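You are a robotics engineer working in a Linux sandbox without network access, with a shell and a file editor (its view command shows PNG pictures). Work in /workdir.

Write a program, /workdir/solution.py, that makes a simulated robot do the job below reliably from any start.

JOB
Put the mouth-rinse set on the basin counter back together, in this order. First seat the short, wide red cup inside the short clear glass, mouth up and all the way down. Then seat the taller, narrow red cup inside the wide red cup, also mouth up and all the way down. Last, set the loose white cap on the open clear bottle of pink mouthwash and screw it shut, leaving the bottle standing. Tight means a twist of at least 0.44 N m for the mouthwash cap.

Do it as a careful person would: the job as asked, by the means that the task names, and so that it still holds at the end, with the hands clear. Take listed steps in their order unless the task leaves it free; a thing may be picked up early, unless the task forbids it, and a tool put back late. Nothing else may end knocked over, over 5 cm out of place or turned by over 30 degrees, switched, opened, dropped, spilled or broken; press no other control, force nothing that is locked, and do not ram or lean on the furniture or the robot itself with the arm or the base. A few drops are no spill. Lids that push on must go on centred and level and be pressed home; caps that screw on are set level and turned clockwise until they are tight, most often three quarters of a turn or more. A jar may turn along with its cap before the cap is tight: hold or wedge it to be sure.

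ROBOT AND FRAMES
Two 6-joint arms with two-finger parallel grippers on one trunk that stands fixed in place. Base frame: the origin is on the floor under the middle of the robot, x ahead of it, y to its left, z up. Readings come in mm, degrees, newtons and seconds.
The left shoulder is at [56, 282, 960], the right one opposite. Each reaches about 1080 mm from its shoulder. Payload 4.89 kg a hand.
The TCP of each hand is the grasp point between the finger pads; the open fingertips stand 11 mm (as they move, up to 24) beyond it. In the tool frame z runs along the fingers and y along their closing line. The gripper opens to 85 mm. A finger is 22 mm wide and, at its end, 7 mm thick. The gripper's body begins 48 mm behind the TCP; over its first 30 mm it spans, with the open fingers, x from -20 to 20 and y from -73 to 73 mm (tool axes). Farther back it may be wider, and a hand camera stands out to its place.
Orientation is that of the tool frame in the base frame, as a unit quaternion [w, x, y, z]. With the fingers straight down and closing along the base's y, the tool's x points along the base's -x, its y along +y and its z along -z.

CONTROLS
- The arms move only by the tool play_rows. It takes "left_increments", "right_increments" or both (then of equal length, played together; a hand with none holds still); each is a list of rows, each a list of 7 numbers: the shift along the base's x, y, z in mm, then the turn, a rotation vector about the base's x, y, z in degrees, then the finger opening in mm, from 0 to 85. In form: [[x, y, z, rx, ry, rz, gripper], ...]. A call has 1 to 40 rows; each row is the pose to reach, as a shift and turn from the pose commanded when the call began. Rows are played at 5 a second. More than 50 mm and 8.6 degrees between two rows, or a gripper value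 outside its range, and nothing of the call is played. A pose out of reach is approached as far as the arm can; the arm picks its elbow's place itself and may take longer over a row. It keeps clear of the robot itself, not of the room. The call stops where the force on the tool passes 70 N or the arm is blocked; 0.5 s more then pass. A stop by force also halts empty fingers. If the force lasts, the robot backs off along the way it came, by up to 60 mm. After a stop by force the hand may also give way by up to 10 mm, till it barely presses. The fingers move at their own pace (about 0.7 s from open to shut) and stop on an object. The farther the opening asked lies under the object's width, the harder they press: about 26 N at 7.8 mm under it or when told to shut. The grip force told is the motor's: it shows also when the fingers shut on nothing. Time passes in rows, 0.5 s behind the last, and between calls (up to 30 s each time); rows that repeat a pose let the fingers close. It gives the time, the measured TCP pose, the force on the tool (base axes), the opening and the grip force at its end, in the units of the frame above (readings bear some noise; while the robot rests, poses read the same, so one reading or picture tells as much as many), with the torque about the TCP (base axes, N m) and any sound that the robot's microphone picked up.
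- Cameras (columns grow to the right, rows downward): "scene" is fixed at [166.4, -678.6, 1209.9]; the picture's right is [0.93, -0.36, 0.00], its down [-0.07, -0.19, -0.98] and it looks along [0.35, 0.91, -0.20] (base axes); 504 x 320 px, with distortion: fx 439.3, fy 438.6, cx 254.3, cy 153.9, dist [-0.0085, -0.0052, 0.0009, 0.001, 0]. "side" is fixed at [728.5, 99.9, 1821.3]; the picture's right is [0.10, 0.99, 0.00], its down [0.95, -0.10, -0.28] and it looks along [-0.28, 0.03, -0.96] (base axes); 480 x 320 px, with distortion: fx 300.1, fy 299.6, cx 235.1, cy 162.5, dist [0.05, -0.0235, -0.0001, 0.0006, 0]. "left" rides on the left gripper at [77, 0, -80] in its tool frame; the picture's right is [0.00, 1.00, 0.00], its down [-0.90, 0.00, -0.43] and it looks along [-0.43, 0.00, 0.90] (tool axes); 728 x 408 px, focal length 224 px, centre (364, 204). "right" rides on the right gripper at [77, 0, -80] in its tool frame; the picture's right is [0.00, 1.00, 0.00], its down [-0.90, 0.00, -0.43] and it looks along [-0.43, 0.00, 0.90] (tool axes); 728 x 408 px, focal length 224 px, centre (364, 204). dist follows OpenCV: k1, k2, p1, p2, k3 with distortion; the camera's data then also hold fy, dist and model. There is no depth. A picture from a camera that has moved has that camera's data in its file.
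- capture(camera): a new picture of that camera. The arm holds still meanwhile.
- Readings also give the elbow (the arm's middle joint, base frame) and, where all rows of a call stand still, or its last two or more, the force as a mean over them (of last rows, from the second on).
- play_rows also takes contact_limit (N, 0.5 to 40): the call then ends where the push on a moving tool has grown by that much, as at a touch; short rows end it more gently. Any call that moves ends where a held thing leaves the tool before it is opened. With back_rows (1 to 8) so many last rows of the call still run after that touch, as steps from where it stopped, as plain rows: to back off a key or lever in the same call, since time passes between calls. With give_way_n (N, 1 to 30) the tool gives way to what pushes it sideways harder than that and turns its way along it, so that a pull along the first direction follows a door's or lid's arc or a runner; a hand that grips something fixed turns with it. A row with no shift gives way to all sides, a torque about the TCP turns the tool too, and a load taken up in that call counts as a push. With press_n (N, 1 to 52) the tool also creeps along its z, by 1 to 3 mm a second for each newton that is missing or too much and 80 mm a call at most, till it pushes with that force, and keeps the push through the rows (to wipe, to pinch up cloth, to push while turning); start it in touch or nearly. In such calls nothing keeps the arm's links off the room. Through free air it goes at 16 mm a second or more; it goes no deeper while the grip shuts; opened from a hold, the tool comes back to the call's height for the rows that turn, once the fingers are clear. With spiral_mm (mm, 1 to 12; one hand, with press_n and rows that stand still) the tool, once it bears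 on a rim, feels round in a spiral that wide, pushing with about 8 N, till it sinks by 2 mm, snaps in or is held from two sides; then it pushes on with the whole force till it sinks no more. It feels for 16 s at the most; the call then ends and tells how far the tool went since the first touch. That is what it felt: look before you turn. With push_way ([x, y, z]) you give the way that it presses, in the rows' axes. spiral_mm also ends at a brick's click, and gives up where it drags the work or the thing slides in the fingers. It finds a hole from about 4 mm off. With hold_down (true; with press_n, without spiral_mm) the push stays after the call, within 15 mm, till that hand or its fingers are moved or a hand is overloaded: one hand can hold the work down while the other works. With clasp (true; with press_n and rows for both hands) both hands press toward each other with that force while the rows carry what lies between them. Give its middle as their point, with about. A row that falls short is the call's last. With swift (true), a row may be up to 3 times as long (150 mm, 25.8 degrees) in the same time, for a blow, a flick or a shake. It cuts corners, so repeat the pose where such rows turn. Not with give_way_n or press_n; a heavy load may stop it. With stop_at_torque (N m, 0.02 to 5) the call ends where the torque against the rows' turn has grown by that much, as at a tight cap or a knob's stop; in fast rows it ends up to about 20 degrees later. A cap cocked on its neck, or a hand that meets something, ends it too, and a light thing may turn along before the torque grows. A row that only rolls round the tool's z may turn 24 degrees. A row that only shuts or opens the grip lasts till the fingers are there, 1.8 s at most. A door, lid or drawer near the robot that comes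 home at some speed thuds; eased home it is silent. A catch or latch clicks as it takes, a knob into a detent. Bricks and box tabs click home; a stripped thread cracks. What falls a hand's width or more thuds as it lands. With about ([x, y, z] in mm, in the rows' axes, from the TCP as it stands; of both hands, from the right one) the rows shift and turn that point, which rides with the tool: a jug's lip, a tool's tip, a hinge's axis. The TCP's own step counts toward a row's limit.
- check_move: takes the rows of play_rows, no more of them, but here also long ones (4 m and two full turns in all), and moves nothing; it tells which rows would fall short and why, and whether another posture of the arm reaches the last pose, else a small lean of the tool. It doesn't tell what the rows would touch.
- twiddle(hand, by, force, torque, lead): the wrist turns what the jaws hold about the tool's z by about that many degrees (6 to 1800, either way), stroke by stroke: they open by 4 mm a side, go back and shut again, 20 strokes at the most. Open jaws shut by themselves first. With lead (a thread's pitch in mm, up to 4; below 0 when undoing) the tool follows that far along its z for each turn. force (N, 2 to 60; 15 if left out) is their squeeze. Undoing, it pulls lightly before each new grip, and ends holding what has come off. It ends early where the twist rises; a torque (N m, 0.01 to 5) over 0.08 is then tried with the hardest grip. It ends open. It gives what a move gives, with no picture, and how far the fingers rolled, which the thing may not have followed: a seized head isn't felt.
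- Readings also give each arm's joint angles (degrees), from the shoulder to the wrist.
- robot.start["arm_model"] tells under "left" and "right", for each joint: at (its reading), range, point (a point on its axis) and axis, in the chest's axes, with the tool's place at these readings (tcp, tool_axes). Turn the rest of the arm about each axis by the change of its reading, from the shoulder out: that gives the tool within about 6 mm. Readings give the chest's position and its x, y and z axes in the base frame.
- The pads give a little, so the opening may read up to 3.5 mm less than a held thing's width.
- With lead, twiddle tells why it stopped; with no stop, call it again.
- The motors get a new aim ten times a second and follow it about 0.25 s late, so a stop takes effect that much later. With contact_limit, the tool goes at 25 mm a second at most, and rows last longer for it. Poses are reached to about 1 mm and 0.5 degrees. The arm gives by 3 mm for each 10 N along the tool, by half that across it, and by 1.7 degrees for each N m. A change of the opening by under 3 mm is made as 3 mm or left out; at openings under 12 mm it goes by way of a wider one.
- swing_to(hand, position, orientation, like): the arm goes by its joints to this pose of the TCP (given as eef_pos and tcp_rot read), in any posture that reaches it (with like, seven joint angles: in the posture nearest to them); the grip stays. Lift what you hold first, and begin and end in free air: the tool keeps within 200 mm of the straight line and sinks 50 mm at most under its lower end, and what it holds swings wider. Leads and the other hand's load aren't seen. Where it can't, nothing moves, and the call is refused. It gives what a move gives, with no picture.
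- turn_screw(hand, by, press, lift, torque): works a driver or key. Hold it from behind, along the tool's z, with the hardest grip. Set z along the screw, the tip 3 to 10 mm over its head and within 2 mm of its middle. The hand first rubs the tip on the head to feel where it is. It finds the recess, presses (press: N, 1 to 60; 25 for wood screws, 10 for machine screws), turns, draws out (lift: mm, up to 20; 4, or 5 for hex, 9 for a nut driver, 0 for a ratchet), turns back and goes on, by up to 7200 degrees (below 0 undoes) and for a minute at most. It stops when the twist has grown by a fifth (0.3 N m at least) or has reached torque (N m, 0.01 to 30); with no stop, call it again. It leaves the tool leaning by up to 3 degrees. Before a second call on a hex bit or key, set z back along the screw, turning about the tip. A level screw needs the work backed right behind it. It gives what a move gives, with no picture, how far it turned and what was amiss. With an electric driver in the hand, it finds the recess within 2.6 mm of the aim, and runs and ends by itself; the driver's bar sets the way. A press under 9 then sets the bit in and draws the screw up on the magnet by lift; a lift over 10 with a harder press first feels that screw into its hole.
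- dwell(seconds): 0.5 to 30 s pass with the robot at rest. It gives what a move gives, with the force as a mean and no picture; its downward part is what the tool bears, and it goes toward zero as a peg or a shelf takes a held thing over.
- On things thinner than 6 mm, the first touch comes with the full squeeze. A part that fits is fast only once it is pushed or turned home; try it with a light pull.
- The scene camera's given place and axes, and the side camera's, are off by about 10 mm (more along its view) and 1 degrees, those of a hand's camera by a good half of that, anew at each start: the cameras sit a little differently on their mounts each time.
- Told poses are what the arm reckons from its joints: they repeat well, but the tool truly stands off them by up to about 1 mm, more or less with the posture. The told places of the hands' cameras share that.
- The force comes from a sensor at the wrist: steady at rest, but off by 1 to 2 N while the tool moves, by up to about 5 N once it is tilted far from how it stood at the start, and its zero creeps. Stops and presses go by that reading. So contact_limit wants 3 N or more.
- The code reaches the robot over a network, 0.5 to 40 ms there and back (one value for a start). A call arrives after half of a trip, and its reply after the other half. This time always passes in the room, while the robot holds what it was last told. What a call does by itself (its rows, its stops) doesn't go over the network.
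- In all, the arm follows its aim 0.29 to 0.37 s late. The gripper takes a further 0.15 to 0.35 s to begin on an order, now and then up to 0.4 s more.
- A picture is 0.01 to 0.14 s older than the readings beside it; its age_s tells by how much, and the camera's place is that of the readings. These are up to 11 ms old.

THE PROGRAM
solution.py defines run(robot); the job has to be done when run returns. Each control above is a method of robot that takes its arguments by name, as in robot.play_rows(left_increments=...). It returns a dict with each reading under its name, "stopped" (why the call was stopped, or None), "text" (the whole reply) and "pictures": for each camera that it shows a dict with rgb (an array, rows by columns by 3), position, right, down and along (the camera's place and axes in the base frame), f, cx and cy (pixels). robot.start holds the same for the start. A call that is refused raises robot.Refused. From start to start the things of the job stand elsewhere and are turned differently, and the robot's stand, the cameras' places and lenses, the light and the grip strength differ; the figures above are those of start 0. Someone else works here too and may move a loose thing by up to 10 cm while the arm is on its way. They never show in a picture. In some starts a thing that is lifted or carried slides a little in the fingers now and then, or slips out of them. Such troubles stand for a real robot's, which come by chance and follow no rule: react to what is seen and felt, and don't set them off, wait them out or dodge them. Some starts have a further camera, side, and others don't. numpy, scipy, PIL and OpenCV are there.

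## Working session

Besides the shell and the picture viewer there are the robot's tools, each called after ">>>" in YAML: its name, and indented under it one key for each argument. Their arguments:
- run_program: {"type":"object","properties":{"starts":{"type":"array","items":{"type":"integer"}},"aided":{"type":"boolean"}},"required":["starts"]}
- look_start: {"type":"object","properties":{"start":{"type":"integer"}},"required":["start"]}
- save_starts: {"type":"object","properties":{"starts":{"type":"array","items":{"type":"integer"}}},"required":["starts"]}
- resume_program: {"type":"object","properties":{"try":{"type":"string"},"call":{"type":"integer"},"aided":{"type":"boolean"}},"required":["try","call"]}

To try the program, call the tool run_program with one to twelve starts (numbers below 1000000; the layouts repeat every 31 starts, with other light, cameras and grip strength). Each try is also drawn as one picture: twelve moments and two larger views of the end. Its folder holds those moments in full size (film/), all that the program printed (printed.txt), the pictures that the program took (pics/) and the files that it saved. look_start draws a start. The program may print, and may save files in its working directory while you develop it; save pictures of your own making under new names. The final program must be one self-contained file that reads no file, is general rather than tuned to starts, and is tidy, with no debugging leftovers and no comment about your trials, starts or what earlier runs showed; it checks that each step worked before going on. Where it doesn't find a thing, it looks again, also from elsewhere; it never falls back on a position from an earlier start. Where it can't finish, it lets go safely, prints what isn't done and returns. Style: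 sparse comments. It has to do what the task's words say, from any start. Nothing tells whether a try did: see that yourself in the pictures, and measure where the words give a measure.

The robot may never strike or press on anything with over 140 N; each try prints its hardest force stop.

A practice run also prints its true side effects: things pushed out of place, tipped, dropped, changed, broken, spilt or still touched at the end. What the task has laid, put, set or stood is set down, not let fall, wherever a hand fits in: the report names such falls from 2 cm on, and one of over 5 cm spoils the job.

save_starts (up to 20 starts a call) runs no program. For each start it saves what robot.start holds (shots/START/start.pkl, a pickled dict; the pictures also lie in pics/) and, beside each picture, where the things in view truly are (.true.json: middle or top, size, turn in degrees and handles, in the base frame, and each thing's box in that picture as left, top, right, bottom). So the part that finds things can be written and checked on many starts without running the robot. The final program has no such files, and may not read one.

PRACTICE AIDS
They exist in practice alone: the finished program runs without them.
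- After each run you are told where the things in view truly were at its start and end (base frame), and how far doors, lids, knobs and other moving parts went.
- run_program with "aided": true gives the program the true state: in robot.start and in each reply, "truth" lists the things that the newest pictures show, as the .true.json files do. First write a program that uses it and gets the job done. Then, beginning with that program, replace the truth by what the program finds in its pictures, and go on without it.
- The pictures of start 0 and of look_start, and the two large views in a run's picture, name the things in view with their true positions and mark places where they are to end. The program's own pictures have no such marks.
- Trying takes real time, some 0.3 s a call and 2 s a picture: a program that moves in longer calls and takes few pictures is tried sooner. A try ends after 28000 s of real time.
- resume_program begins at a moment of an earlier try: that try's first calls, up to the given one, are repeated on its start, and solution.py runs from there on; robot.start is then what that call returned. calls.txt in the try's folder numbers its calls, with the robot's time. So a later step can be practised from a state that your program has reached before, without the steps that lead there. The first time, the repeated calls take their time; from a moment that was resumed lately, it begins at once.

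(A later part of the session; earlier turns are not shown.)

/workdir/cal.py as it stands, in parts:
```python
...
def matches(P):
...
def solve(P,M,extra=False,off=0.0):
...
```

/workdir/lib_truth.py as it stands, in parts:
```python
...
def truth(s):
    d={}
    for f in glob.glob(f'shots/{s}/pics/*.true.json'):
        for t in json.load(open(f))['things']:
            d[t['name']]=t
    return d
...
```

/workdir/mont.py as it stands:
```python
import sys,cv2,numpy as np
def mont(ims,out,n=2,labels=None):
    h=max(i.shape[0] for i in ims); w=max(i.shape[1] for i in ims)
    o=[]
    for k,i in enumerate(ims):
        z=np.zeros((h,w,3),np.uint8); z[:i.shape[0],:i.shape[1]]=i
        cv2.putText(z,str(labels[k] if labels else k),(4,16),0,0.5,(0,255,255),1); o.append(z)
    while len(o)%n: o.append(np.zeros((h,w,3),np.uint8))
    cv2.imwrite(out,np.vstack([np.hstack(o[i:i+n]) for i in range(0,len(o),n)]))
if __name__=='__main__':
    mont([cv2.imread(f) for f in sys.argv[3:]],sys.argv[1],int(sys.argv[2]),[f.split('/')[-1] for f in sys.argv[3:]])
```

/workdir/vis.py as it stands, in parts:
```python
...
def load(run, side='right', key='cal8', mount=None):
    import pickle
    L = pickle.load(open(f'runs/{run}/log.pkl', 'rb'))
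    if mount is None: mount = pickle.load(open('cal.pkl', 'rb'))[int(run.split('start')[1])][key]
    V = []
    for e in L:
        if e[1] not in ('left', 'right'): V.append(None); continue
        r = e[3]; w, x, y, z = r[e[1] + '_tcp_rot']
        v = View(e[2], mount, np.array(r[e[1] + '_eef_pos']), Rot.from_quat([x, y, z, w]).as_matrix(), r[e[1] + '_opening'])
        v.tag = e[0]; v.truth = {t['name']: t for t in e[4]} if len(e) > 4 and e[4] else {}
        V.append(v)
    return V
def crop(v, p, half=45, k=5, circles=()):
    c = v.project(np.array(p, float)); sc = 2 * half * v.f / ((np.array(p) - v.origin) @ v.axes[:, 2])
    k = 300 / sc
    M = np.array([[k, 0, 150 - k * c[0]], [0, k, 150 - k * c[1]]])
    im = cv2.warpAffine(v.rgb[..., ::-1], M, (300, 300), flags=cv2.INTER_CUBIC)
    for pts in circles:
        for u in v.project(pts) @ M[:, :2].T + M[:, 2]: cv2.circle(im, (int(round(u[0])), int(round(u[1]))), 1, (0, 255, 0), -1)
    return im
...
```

>>> run_program:
  starts: [1,3,35]
  aided: true

```text
start 1: the program ran to its end; ended at 168 s after 122 calls; force stops 0; side effects: mouthwash/cap tipped; picture: runs/013_start1/film.png
truly, at the start (base frame, mm): wide rinse cup middle [389.0, -46.0, 849.0], turned 127.0 degrees; cup glass top [676.0, -64.0, 829.0], turned 37.0 degrees; tall rinse cup middle [516.0, -37.0, 858.0], turned 118.0 degrees; rinse cup top [389.0, -46.0, 828.0], turned 127.0 degrees; mouthwash bottle middle [780.0, -153.0, 922.0], turned -90.0 degrees; foam soap pump middle [823.0, -339.0, 980.0], slid to -0.0 (shut 0.0, open 7.0); mouthwash cap middle [400.0, 50.0, 844.0], turned -90.0 degrees; foam soap pump collar middle [826.0, -336.0, 949.0], turned -90.0 degrees; short glass middle [676.0, -64.0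, 857.0], turned 37.0 degrees
truly, at the end (base frame, mm): wide rinse cup middle [666.0, -63.0, 854.0], turned 120.0 degrees; cup glass top [668.0, -66.0, 829.0], turned 38.0 degrees; tall rinse cup middle [662.0, -63.0, 867.0], turned 120.0 degrees; rinse cup top [666.0, -63.0, 833.0], turned 120.0 degrees; mouthwash bottle middle [780.0, -153.0, 922.0], turned -90.0 degrees; sprayer head middle [418.0, 570.0, 1083.0], turned -128.0 degrees; faucet lever middle [790.0, 225.0, 928.0], turned to -0.0 degrees (shut 0.0, open 28.0); faucet temperature swivel middle [807.0, 225.0, 899.0], turned to -0.0 degrees (shut -45.0, open 45.0); bathroom cleaner trigger middle [434.0, 591.0, 1075.0], turned to -0.0 degrees (shut 0.0, open 20.0); mouthwash cap middle [670.0, 200.0, 716.0], turned 158.0 degrees; ribbed fingertip towel middle [299.0, 591.0, 1071.0], its own corners [[227.0, 595.0, 980.0], [368.0, 590.0, 986.0], [367.0, 603.0, 985.0], [225.0, 600.0, 984.0]], 12% lying open; drain lift rod middle [848.0, 225.0, 863.0], slid to -0.0 (shut 0.0, open 22.0); short glass middle [668.0, -66.0, 857.0], turned 38.0 degrees; red reset button middle [568.0, 640.0, 1082.0], slid to -0.0 (shut 0.0, open 3.0); face wash pump collar middle [837.0, 19.0, 989.0], turned -18.0 degrees; black test button middle [568.0, 640.0, 1072.0], slid to -0.0 (shut 0.0, open 3.0)
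truly, parts that move: foam soap pump slides from 0 (shut) to 7 (open) mm: -0 at the start, -0 to -0 on the way, -0 at the end; bathroom cleaner trigger turns from 0 (shut) to 20 (open) degrees: -0 at the start, -0 to -0 on the way, -0 at the end; red reset button slides from 0 (shut) to 3 (open) mm: -0 at the start, -0 to -0 on the way, -0 at the end; black test button slides from 0 (shut) to 3 (open) mm: -0 at the start, -0 to -0 on the way, -0 at the end; hand soap pump slides from 0 (shut) to 14 (open) mm: -0 at the start, -0 to -0 on the way, -0 at the end; face wash pump slides from 0 (shut) to 8 (open) mm: -0 at the start, -0 to -0 on the way, -0 at the end; faucet lever turns from 0 (shut) to 28 (open) degrees: -0 at the start, -0 to -0 on the way, -0 at the end; faucet temperature swivel turns from -45 (shut) to 45 (open) degrees: -0 at the start, -0 to -0 on the way, -0 at the end
in [385.9 -46.1 880.5] op 0.0 [389.0, -46.0, 849.0] 0 127.0 
open [385.7 -46.1 881. ] op 31.6 [388.0, -46.0, 849.0] 1 127.0 
up [386.  -46.3 984.4] op 31.9 [388.0, -47.0, 951.0] 2 132.0 
vert [ 676.1 -123.8  984.4] op 31.9 [669.0, -125.0, 952.0] 14 131.0 
seat [676.  -63.8 892.8] op 31.9 [666.0, -67.0, 860.0] 20 131.0 stopped in row 11 (right hand): the forc
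STOP right stopped in row 3 (right hand): the held thing left the tool; the commanded pose is now the measured one
end [676.  -64.  943.6] op 0.0 [665.0, -64.0, 854.0] 0 123.0 stopped in row 3 (right hand): the held 
in [512.4 -37.7 898.1] op 0.0 [516.0, -37.0, 858.0] 0 118.0 
open [512.6 -37.7 898.9] op 19.2 [515.0, -37.0, 858.0] 1 120.0 
up [513.  -36.7 983.5] op 19.5 [515.0, -37.0, 943.0] 1 120.0 
vert [ 675.9 -124.4  985.2] op 19.5 [667.0, -124.0, 945.0] 17 118.0 
seat [676.3 -63.6 909.9] op 19.2 [668.0, -63.0, 870.0] 16 119.0 stopped in row 12 (right hand): the forc
end [675.9 -64.2 985. ] op 0.0 [662.0, -63.0, 867.0] 0 120.0 
grip [400.7  49.2 850.4] op 40.9 [401.0, 49.0, 845.0] 1 -90.0 
turned [399.8  49.6 880.6] op 40.9 [397.0, 47.0, 882.0] 89 -51.0 
down [400.1  50.1 844.7] op 40.9 [397.0, 48.0, 846.0] 89 -51.0 stopped in row 21 (right hand): the forc
open [400.1  50.1 844.7] op 66.0 [393.0, 57.0, 844.0] 99 -34.0 
clear [400.4  50.3 935. ] op 66.0 [393.0, 57.0, 844.0] 99 -34.0 
lying [421.7  56.9 911.3] op 66.0 [393.0, 57.0, 844.0] 99 -34.0 
grip [393.1  57.  850.4] op 41.5 [394.0, 57.0, 845.0] 99 -28.0 
turned [399.6  50.2 880.4] op 41.5 [396.0, 46.0, 879.0] 170 20.0 
down [399.6  50.  848. ] op 41.5 [396.0, 46.0, 847.0] 170 20.0 stopped in row 20 (right hand): the forc
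open [399.6  49.9 848. ] op 66.3 [395.0, 43.0, 844.0] 180 21.0 
clear [399.9  50.1 938. ] op 66.3 [395.0, 43.0, 844.0] 180 21.0 
inverted [423.8  42.9 911.9] op 66.3 [395.0, 43.0, 844.0] 180 21.0 
basin [ 525.9  219.7 1008.9] op 66.0 [670.0, 200.0, 716.0] 140 158.0 
basin [553.2 142.7 965.2] op 66.0 [670.0, 200.0, 716.0] 140 158.0 
basin [622.5 133.9 972.3] op 66.0 [670.0, 200.0, 716.0] 140 158.0 
basin [594.7 184.7 942.5] op 66.0 [670.0, 200.0, 716.0] 140 158.0

start 3: the program ran to its end; ended at 156 s after 122 calls; force stops 0; side effects: mouthwash/cap tipped; picture: runs/013_start3/film.png
truly, at the start (base frame, mm): wide rinse cup middle [374.0, 29.0, 849.0], turned 91.0 degrees; cup glass top [473.0, 73.0, 829.0], turned 108.0 degrees; tall rinse cup middle [441.0, -25.0, 858.0], turned 92.0 degrees; rinse cup top [374.0, 29.0, 828.0], turned 91.0 degrees; mouthwash bottle middle [748.0, -20.0, 922.0], turned -90.0 degrees; sprayer head middle [418.0, 670.0, 1083.0], turned -128.0 degrees; mouthwash cap middle [400.0, 150.0, 844.0], turned -90.0 degrees; faucet lever middle [790.0, 325.0, 928.0], turned to -0.0 degrees (shut 0.0, open 28.0); bathroom cleaner trigger middle [434.0, 691.0, 1075.0], turned to -0.0 degrees (shut 0.0, open 20.0); foam soap pump middle [791.0, -206.0, 980.0], slid to -0.0 (shut 0.0, open 7.0); short glass middle [473.0, 73.0, 857.0], turned 108.0 degrees; face wash pump middle [833.0, 119.0, 1021.0], slid to -0.0 (shut 0.0, open 8.0); towel ring top [296.0, 691.0, 1147.0], turned -90.0 degrees
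truly, at the end (base frame, mm): wide rinse cup middle [472.0, 71.0, 854.0], turned 100.0 degrees; cup glass top [468.0, 72.0, 829.0], turned 109.0 degrees; tall rinse cup middle [472.0, 73.0, 867.0], turned 99.0 degrees; rinse cup top [472.0, 71.0, 833.0], turned 100.0 degrees; mouthwash bottle middle [748.0, -20.0, 922.0], turned -90.0 degrees; faucet lever middle [790.0, 325.0, 928.0], turned to -0.0 degrees (shut 0.0, open 28.0); faucet temperature swivel middle [807.0, 325.0, 899.0], turned to -0.0 degrees (shut -45.0, open 45.0); mouthwash cap middle [665.0, 303.0, 716.0], turned -130.0 degrees; short glass middle [468.0, 72.0, 857.0], turned 109.0 degrees; sprayer head middle [418.0, 670.0, 1083.0], turned -128.0 degrees; drain lift rod middle [848.0, 325.0, 863.0], slid to -0.0 (shut 0.0, open 22.0); towel ring top [296.0, 691.0, 1147.0], turned -90.0 degrees; face wash pump collar middle [837.0, 119.0, 989.0], turned -18.0 degrees; face wash pump middle [833.0, 119.0, 1021.0], slid to -0.0 (shut 0.0, open 8.0); face wash bottle middle [837.0, 119.0, 905.0], turned -18.0 degrees; bathroom cleaner trigger middle [434.0, 691.0, 1075.0], turned to -0.0 degrees (shut 0.0, open 20.0)
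truly, parts that move: faucet lever turns from 0 (shut) to 28 (open) degrees: -0 at the start, -0 to -0 on the way, -0 at the end; bathroom cleaner trigger turns from 0 (shut) to 20 (open) degrees: -0 at the start, -0 to -0 on the way, -0 at the end; foam soap pump slides from 0 (shut) to 7 (open) mm: -0 at the start, -0 to -0 on the way, -0 at the end; face wash pump slides from 0 (shut) to 8 (open) mm: -0 at the start, -0 to -0 on the way, -0 at the end; black test button slides from 0 (shut) to 3 (open) mm: -0 at the start, -0 to -0 on the way, -0 at the end; hand soap pump slides from 0 (shut) to 14 (open) mm: -0 at the start, -0 to -0 on the way, -0 at the end; paper holder arm turns from 0 (shut) to 90 (open) degrees: 0 at the start, 0 to 0 on the way, 0 at the end; faucet temperature swivel turns from -45 (shut) to 45 (open) degrees: -0 at the start, -0 to -0 on the way, -0 at the end
in [388.5  96.5 880.8] op 0.0 [392.0, 97.0, 849.0] 0 89.0 
open [388.2  96.7 881.4] op 32.0 [390.0, 97.0, 850.0] 2 89.0 
up [389.6  97.3 984.8] op 32.0 [391.0, 98.0, 953.0] 2 89.0 
vert [473.1  12.5 984.5] op 32.0 [467.0, 13.0, 953.0] 17 89.0 
seat [478.2  74.6 920.5] op 32.8 [462.0, 75.0, 900.0] 32 87.0 stopped in row 3 (right hand): the force
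end [472.5  72.6 985.7] op 0.0 [475.0, 72.0, 854.0] 0 101.0 
in [438.1 -24.4 898.4] op 0.0 [441.0, -25.0, 858.0] 0 92.0 
open [437.9 -24.5 899.4] op 19.5 [440.0, -24.0, 858.0] 1 92.0 
up [437.7 -25.  984. ] op 19.5 [440.0, -25.0, 943.0] 2 92.0 
vert [473.3  12.8 984.6] op 19.5 [465.0, 13.0, 944.0] 16 92.0 
seat [475.9  73.8 936.4] op 18.7 [462.0, 74.0, 900.0] 24 93.0 stopped in row 3 (right hand): the force
end [472.9  73.3 985.9] op 0.0 [472.0, 73.0, 867.0] 0 99.0 
grip [400.1 149.8 849.7] op 41.0 [400.0, 150.0, 844.0] 0 -90.0 
turned [400.  150.3 880.3] op 41.0 [396.0, 147.0, 880.0] 90 -50.0 
down [399.9 150.1 844.8] op 41.0 [396.0, 147.0, 845.0] 90 -50.0 stopped in row 21 (right hand): the forc
open [399.9 150.1 844.8] op 65.9 [393.0, 155.0, 844.0] 99 -37.0 
clear [399.3 148.  914.8] op 65.9 [393.0, 155.0, 844.0] 99 -37.0 
lying [421.3 155.3 912.4] op 65.9 [393.0, 155.0, 844.0] 99 -37.0 
grip [392.8 154.4 850.5] op 41.3 [395.0, 156.0, 845.0] 100 -34.0 
turned [399.2 149.5 879.7] op 41.3 [395.0, 146.0, 878.0] 169 12.0 
down [400.4 150.2 849.1] op 41.3 [396.0, 147.0, 847.0] 169 12.0 stopped in row 18 (right hand): the forc
open [400.5 150.2 849.1] op 65.9 [393.0, 143.0, 844.0] 180 18.0 
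clear [399.  149.6 909. ] op 65.9 [393.0, 143.0, 844.0] 180 18.0 
inverted [421.7 142.8 911.8] op 65.9 [393.0, 143.0, 844.0] 180 18.0 
basin [ 526.4  319.5 1008. ] op 65.5 [665.0, 303.0, 716.0] 143 -130.0 
basin [553.1 242.8 965.7] op 65.5 [665.0, 303.0, 716.0] 143 -130.0 
basin [622.3 233.5 972.6] op 65.5 [665.0, 303.0, 716.0] 143 -130.0 
basin [603.2 268.2 951.1] op 65.5 [665.0, 303.0, 716.0] 143 -130.0

start 35: the program ran to its end; ended at 164 s after 122 calls; force stops 0; side effects: mouthwash/cap tipped; picture: runs/013_start35/film.png
truly, at the start (base frame, mm): wide rinse cup middle [442.0, -38.0, 849.0], turned -144.0 degrees; cup glass top [596.0, -64.0, 829.0], turned 29.0 degrees; tall rinse cup middle [355.0, -52.0, 858.0], turned 117.0 degrees; rinse cup top [442.0, -38.0, 828.0], turned -144.0 degrees; mouthwash bottle middle [780.0, -28.0, 922.0], turned -90.0 degrees; foam soap pump middle [823.0, -214.0, 980.0], slid to -0.0 (shut 0.0, open 7.0); mouthwash cap middle [400.0, 100.0, 844.0], turned -90.0 degrees; face wash pump middle [833.0, 69.0, 1021.0], slid to -0.0 (shut 0.0, open 8.0); faucet lever middle [790.0, 275.0, 928.0], turned to -0.0 degrees (shut 0.0, open 28.0); short glass middle [596.0, -64.0, 857.0], turned 29.0 degrees; foam soap pump collar middle [826.0, -211.0, 949.0], turned -90.0 degrees; face wash pump collar middle [837.0, 69.0, 989.0], turned -18.0 degrees; faucet temperature swivel middle [807.0, 275.0, 899.0], turned to -0.0 degrees (shut -45.0, open 45.0); sprayer head middle [418.0, 620.0, 1083.0], turned -128.0 degrees; hand soap pump middle [706.0, 566.0, 1024.0], slid to -0.0 (shut 0.0, open 14.0)
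truly, at the end (base frame, mm): wide rinse cup middle [588.0, -66.0, 854.0], turned -140.0 degrees; cup glass top [588.0, -64.0, 829.0], turned 34.0 degrees; tall rinse cup middle [584.0, -67.0, 867.0], turned 121.0 degrees; rinse cup top [588.0, -66.0, 833.0], turned -140.0 degrees; mouthwash bottle middle [780.0, -28.0, 922.0], turned -90.0 degrees; faucet lever middle [790.0, 275.0, 928.0], turned to -0.0 degrees (shut 0.0, open 28.0); faucet temperature swivel middle [807.0, 275.0, 899.0], turned to -0.0 degrees (shut -45.0, open 45.0); mouthwash cap middle [630.0, 243.0, 722.0], turned -25.0 degrees; sprayer head middle [418.0, 620.0, 1083.0], turned -128.0 degrees; towel ring top [296.0, 641.0, 1147.0], turned -90.0 degrees; bathroom cleaner trigger middle [434.0, 641.0, 1075.0], turned to -0.0 degrees (shut 0.0, open 20.0); drain lift rod middle [848.0, 275.0, 863.0], slid to -0.0 (shut 0.0, open 22.0); ribbed fingertip towel middle [299.0, 641.0, 1071.0], its own corners [[227.0, 645.0, 980.0], [368.0, 640.0, 986.0], [367.0, 653.0, 985.0], [225.0, 650.0, 984.0]], 12% lying open; face wash pump collar middle [837.0, 69.0, 989.0], turned -18.0 degrees; face wash bottle middle [837.0, 69.0, 905.0], turned -18.0 degrees; face wash pump middle [833.0, 69.0, 1021.0], slid to -0.0 (shut 0.0, open 8.0)
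truly, parts that move: foam soap pump slides from 0 (shut) to 7 (open) mm: -0 at the start, -0 to -0 on the way, -0 at the end; face wash pump slides from 0 (shut) to 8 (open) mm: -0 at the start, -0 to -0 on the way, -0 at the end; faucet lever turns from 0 (shut) to 28 (open) degrees: -0 at the start, -0 to -0 on the way, -0 at the end; faucet temperature swivel turns from -45 (shut) to 45 (open) degrees: -0 at the start, -0 to -0 on the way, -0 at the end; hand soap pump slides from 0 (shut) to 14 (open) mm: -0 at the start, -0 to -0 on the way, -0 at the end; bathroom cleaner trigger turns from 0 (shut) to 20 (open) degrees: -0 at the start, -0 to -0 on the way, -0 at the end; paper holder arm turns from 0 (shut) to 90 (open) degrees: 0 at the start, 0 to 0 on the way, 0 at the end; drain lift rod slides from 0 (shut) to 22 (open) mm: -0 at the start, -0 to -0 on the way, -0 at the end
in [438.9 -38.6 879.7] op 0.0 [442.0, -38.0, 849.0] 0 -144.0 
open [438.7 -38.6 880.1] op 31.9 [441.0, -38.0, 849.0] 1 -143.0 
up [438.8 -37.8 984.6] op 31.9 [441.0, -37.0, 954.0] 1 -144.0 
vert [ 596.7 -124.3  984.6] op 31.9 [591.0, -124.0, 954.0] 15 -143.0 
seat [600.7 -63.5 920.5] op 32.8 [586.0, -68.0, 900.0] 34 -137.0 stopped in row 4 (right hand): the force
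end [595.3 -64.3 985.1] op 0.0 [599.0, -59.0, 854.0] 0 -136.0 
in [351.7 -52.3 898.1] op 0.0 [355.0, -52.0, 858.0] 0 117.0 
open [351.8 -52.4 898.8] op 19.6 [355.0, -52.0, 858.0] 1 117.0 
up [352.  -51.6 983.9] op 19.6 [355.0, -52.0, 943.0] 1 117.0 
vert [ 596.4 -124.2  985.1] op 19.6 [589.0, -124.0, 945.0] 16 116.0 
seat [595.8 -64.  910.1] op 19.6 [587.0, -65.0, 870.0] 16 114.0 stopped in row 11 (right hand): the forc
end [596.1 -64.  985.1] op 0.0 [584.0, -67.0, 867.0] 0 121.0 
grip [399.8 100.2 850.1] op 41.1 [400.0, 100.0, 845.0] 1 -90.0 
turned [400.5 100.5 880.4] op 41.1 [397.0, 97.0, 881.0] 90 -49.0 
down [400.2  99.9 844.8] op 41.1 [396.0, 97.0, 846.0] 90 -49.0 stopped in row 21 (right hand): the forc
open [400.2  99.8 844.9] op 66.0 [396.0, 100.0, 844.0] 99 -41.0 
clear [400.  100.  934.7] op 66.0 [396.0, 100.0, 844.0] 99 -41.0 
lying [423.9  99.8 911.8] op 66.0 [396.0, 100.0, 844.0] 99 -41.0 
grip [396.8 100.6 849.8] op 41.1 [396.0, 100.0, 844.0] 99 -41.0 
turned [400.   99.5 880.1] op 41.1 [396.0, 96.0, 881.0] 171 -6.0 
down [400.  100.1 845.5] op 41.1 [396.0, 97.0, 847.0] 171 -5.0 stopped in row 21 (right hand): the forc
open [400.  100.1 845.5] op 66.0 [395.0, 95.0, 844.0] 180 -5.0 
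clear [400.4 100.1 935.5] op 66.0 [395.0, 95.0, 844.0] 180 -5.0 
inverted [423.4  94.9 911.6] op 66.0 [395.0, 95.0, 844.0] 180 -5.0 
basin [ 525.9  269.9 1008.4] op 66.0 [630.0, 243.0, 722.0] 102 -25.0 
basin [553.4 192.6 964.8] op 66.0 [630.0, 243.0, 722.0] 102 -25.0 
basin [622.2 183.6 972.8] op 66.0 [630.0, 243.0, 722.0] 102 -25.0 
basin [595.2 235.9 942.1] op 66.0 [630.0, 243.0, 722.0] 102 -25.0
```

```bash
cd /workdir && cat > mk_cal2.py <<'EOF'
from cal import *
import os,sys
np.set_printoptions(precision=2,suppress=True,linewidth=160)
out=pickle.load(open('cal.pkl','rb'))
for run in sys.argv[1:]:
    L=pickle.load(open(f'runs/{run}/log.pkl','rb')); o={}
    for name,idx in [('cal8',range(8)),('all',list(range(8))+[i for i,e in enumerate(L) if e[0] in ('lying','basin')])]:
        P=[L[k][2] for k in idx]; M=matches(P)
        x,e,sd=solve(P,M,0,0.5); o[name]=x[:6]; print(run,name,x,sd)
    out[run]=o
for s in [0,2,3,6,10,14,17,19]: out[f'009_start{s}']=out[s]
pickle.dump(out,open('cal.pkl','wb'))
EOF
python3 mk_cal2.py 013_start1 013_start3 013_start35
sed -i "s/\[int(run.split('start')\[1\])\]\[key\]/[run][key]/" vis.py
cat > t5.py <<'EOF'
from vis import *
from mont import mont
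ims=[]
for run in ('013_start1','013_start35'):
    V=load(run,key='all')
    for tag in ('lying','inverted','basin'):
        W=[v for v in V if v.tag==tag][-4:]
        for v in W:
            ims.append(crop(v,v.truth['mouthwash cap']['centre'],half=50))
        import copy
        v=copy.copy(W[1]); lg=np.log(cv2.GaussianBlur(v.rgb.astype(np.float32),(0,0),0.8)+8); b=lg[...,2]-lg[...,0]
        v.rgb=cv2.cvtColor(np.clip(128+(b-np.median(b))*600,0,255).astype(np.uint8),cv2.COLOR_GRAY2BGR)
        ims.append(crop(v,v.truth['mouthwash cap']['centre'],half=50))
mont([cv2.resize(i,(240,240)) for i in ims],'v/a.png',5)
W=[v for v in V if v.tag=='basin']
mont([v.rgb[...,::-1] for v in W[1:5]],'v/b.png',2)
EOF
python3 t5.py
```

```text
013_start1 cal8 [-0.64  1.21  9.14  0.02  0.13 -0.91  0.  ] [0.12 0.12 0.54 0.01 0.01 0.03 1.2 ]
013_start1 all [-0.43  1.1   7.17  0.01  0.11 -0.89  0.  ] [0.06 0.08 0.14 0.   0.01 0.01 1.2 ]
013_start3 cal8 [ 2.4  -1.85  2.47  0.35 -0.45  0.48  0.  ] [0.15 0.14 0.75 0.01 0.01 0.03 1.2 ]
013_start3 all [ 2.46 -1.84  3.78  0.34 -0.46  0.52  0.  ] [0.08 0.1  0.19 0.01 0.01 0.01 1.2 ]
013_start35 cal8 [-1.08 -1.29  1.39 -0.47  0.05  0.01  0.  ] [0.1  0.11 0.49 0.01 0.01 0.03 1.2 ]
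013_start35 all [-1.02 -1.29  2.02 -0.47  0.05  0.05  0.  ] [0.06 0.07 0.12 0.   0.01 0.01 1.2 ]Traceback (most recent call last):
  File "/workdir/t5.py", line 9, in <module>
    ims.append(crop(v,v.truth['mouthwash cap']['centre'],half=50))
                      ~~~~~~~^^^^^^^^^^^^^^^^^
KeyError: 'mouthwash cap'
```

View /workdir/v/a.png

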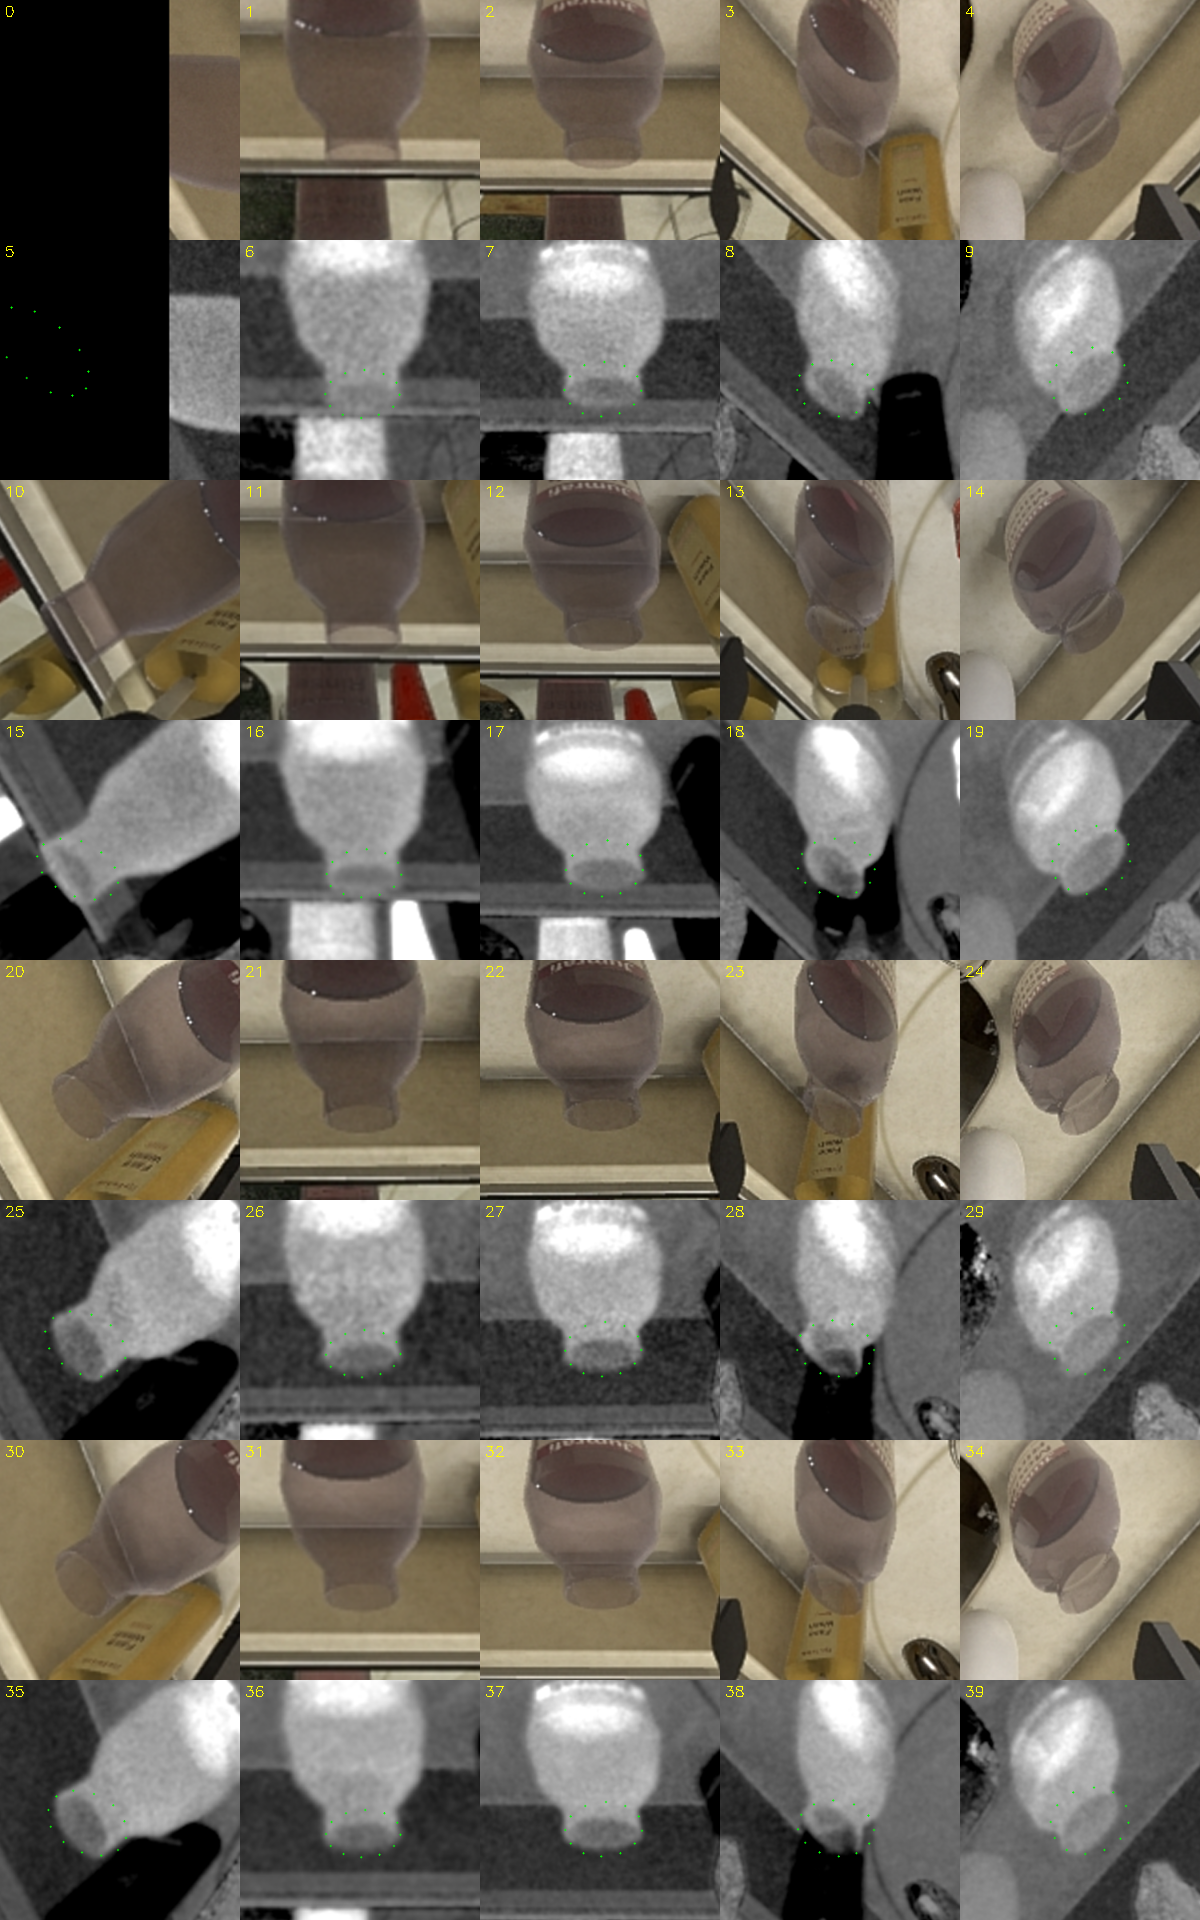

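View /workdir/v/b.png

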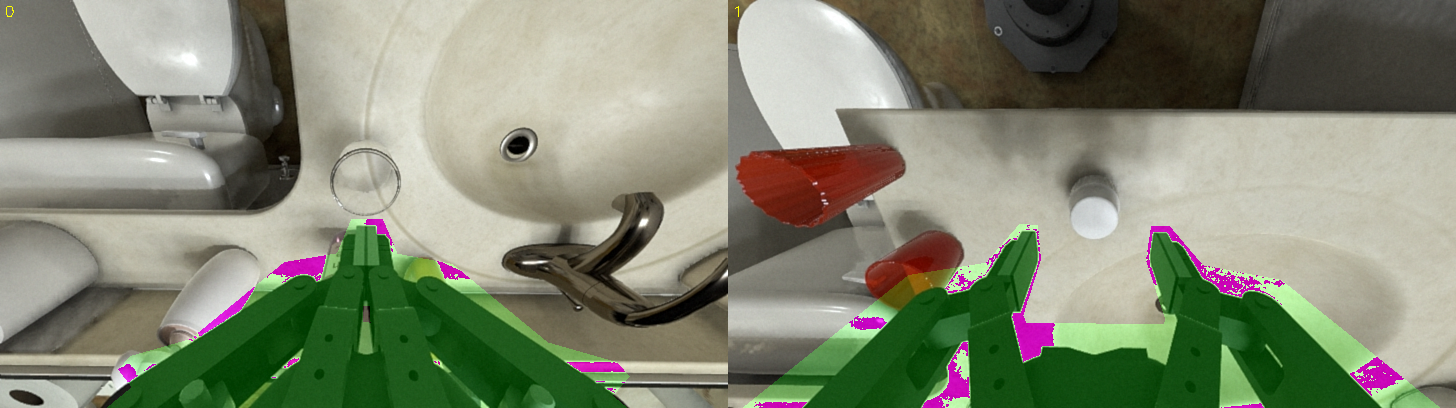

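```bash
cd /workdir && python3 - <<'EOF'
s=open('vis.py').read()
s=s.replace("v.tag = e[0]; v.truth = {t['name']: t for t in e[4]} if len(e) > 4 and e[4] else {}","v.tag = e[0]; v.seen = {t['name']: t for t in e[4]} if len(e) > 4 and e[4] else {}; T.update(v.seen); v.truth = dict(T); v.tcp = np.array(r[e[1] + '_eef_pos']); v.tool = Rot.from_quat([x, y, z, w]).as_matrix()")
s=s.replace("    V = []\n","    V = []; T = {}\n")
open('vis.py','w').write(s)
EOF
rm v/a.png v/b.png; python3 t5.py
```

```text
(no output)
```

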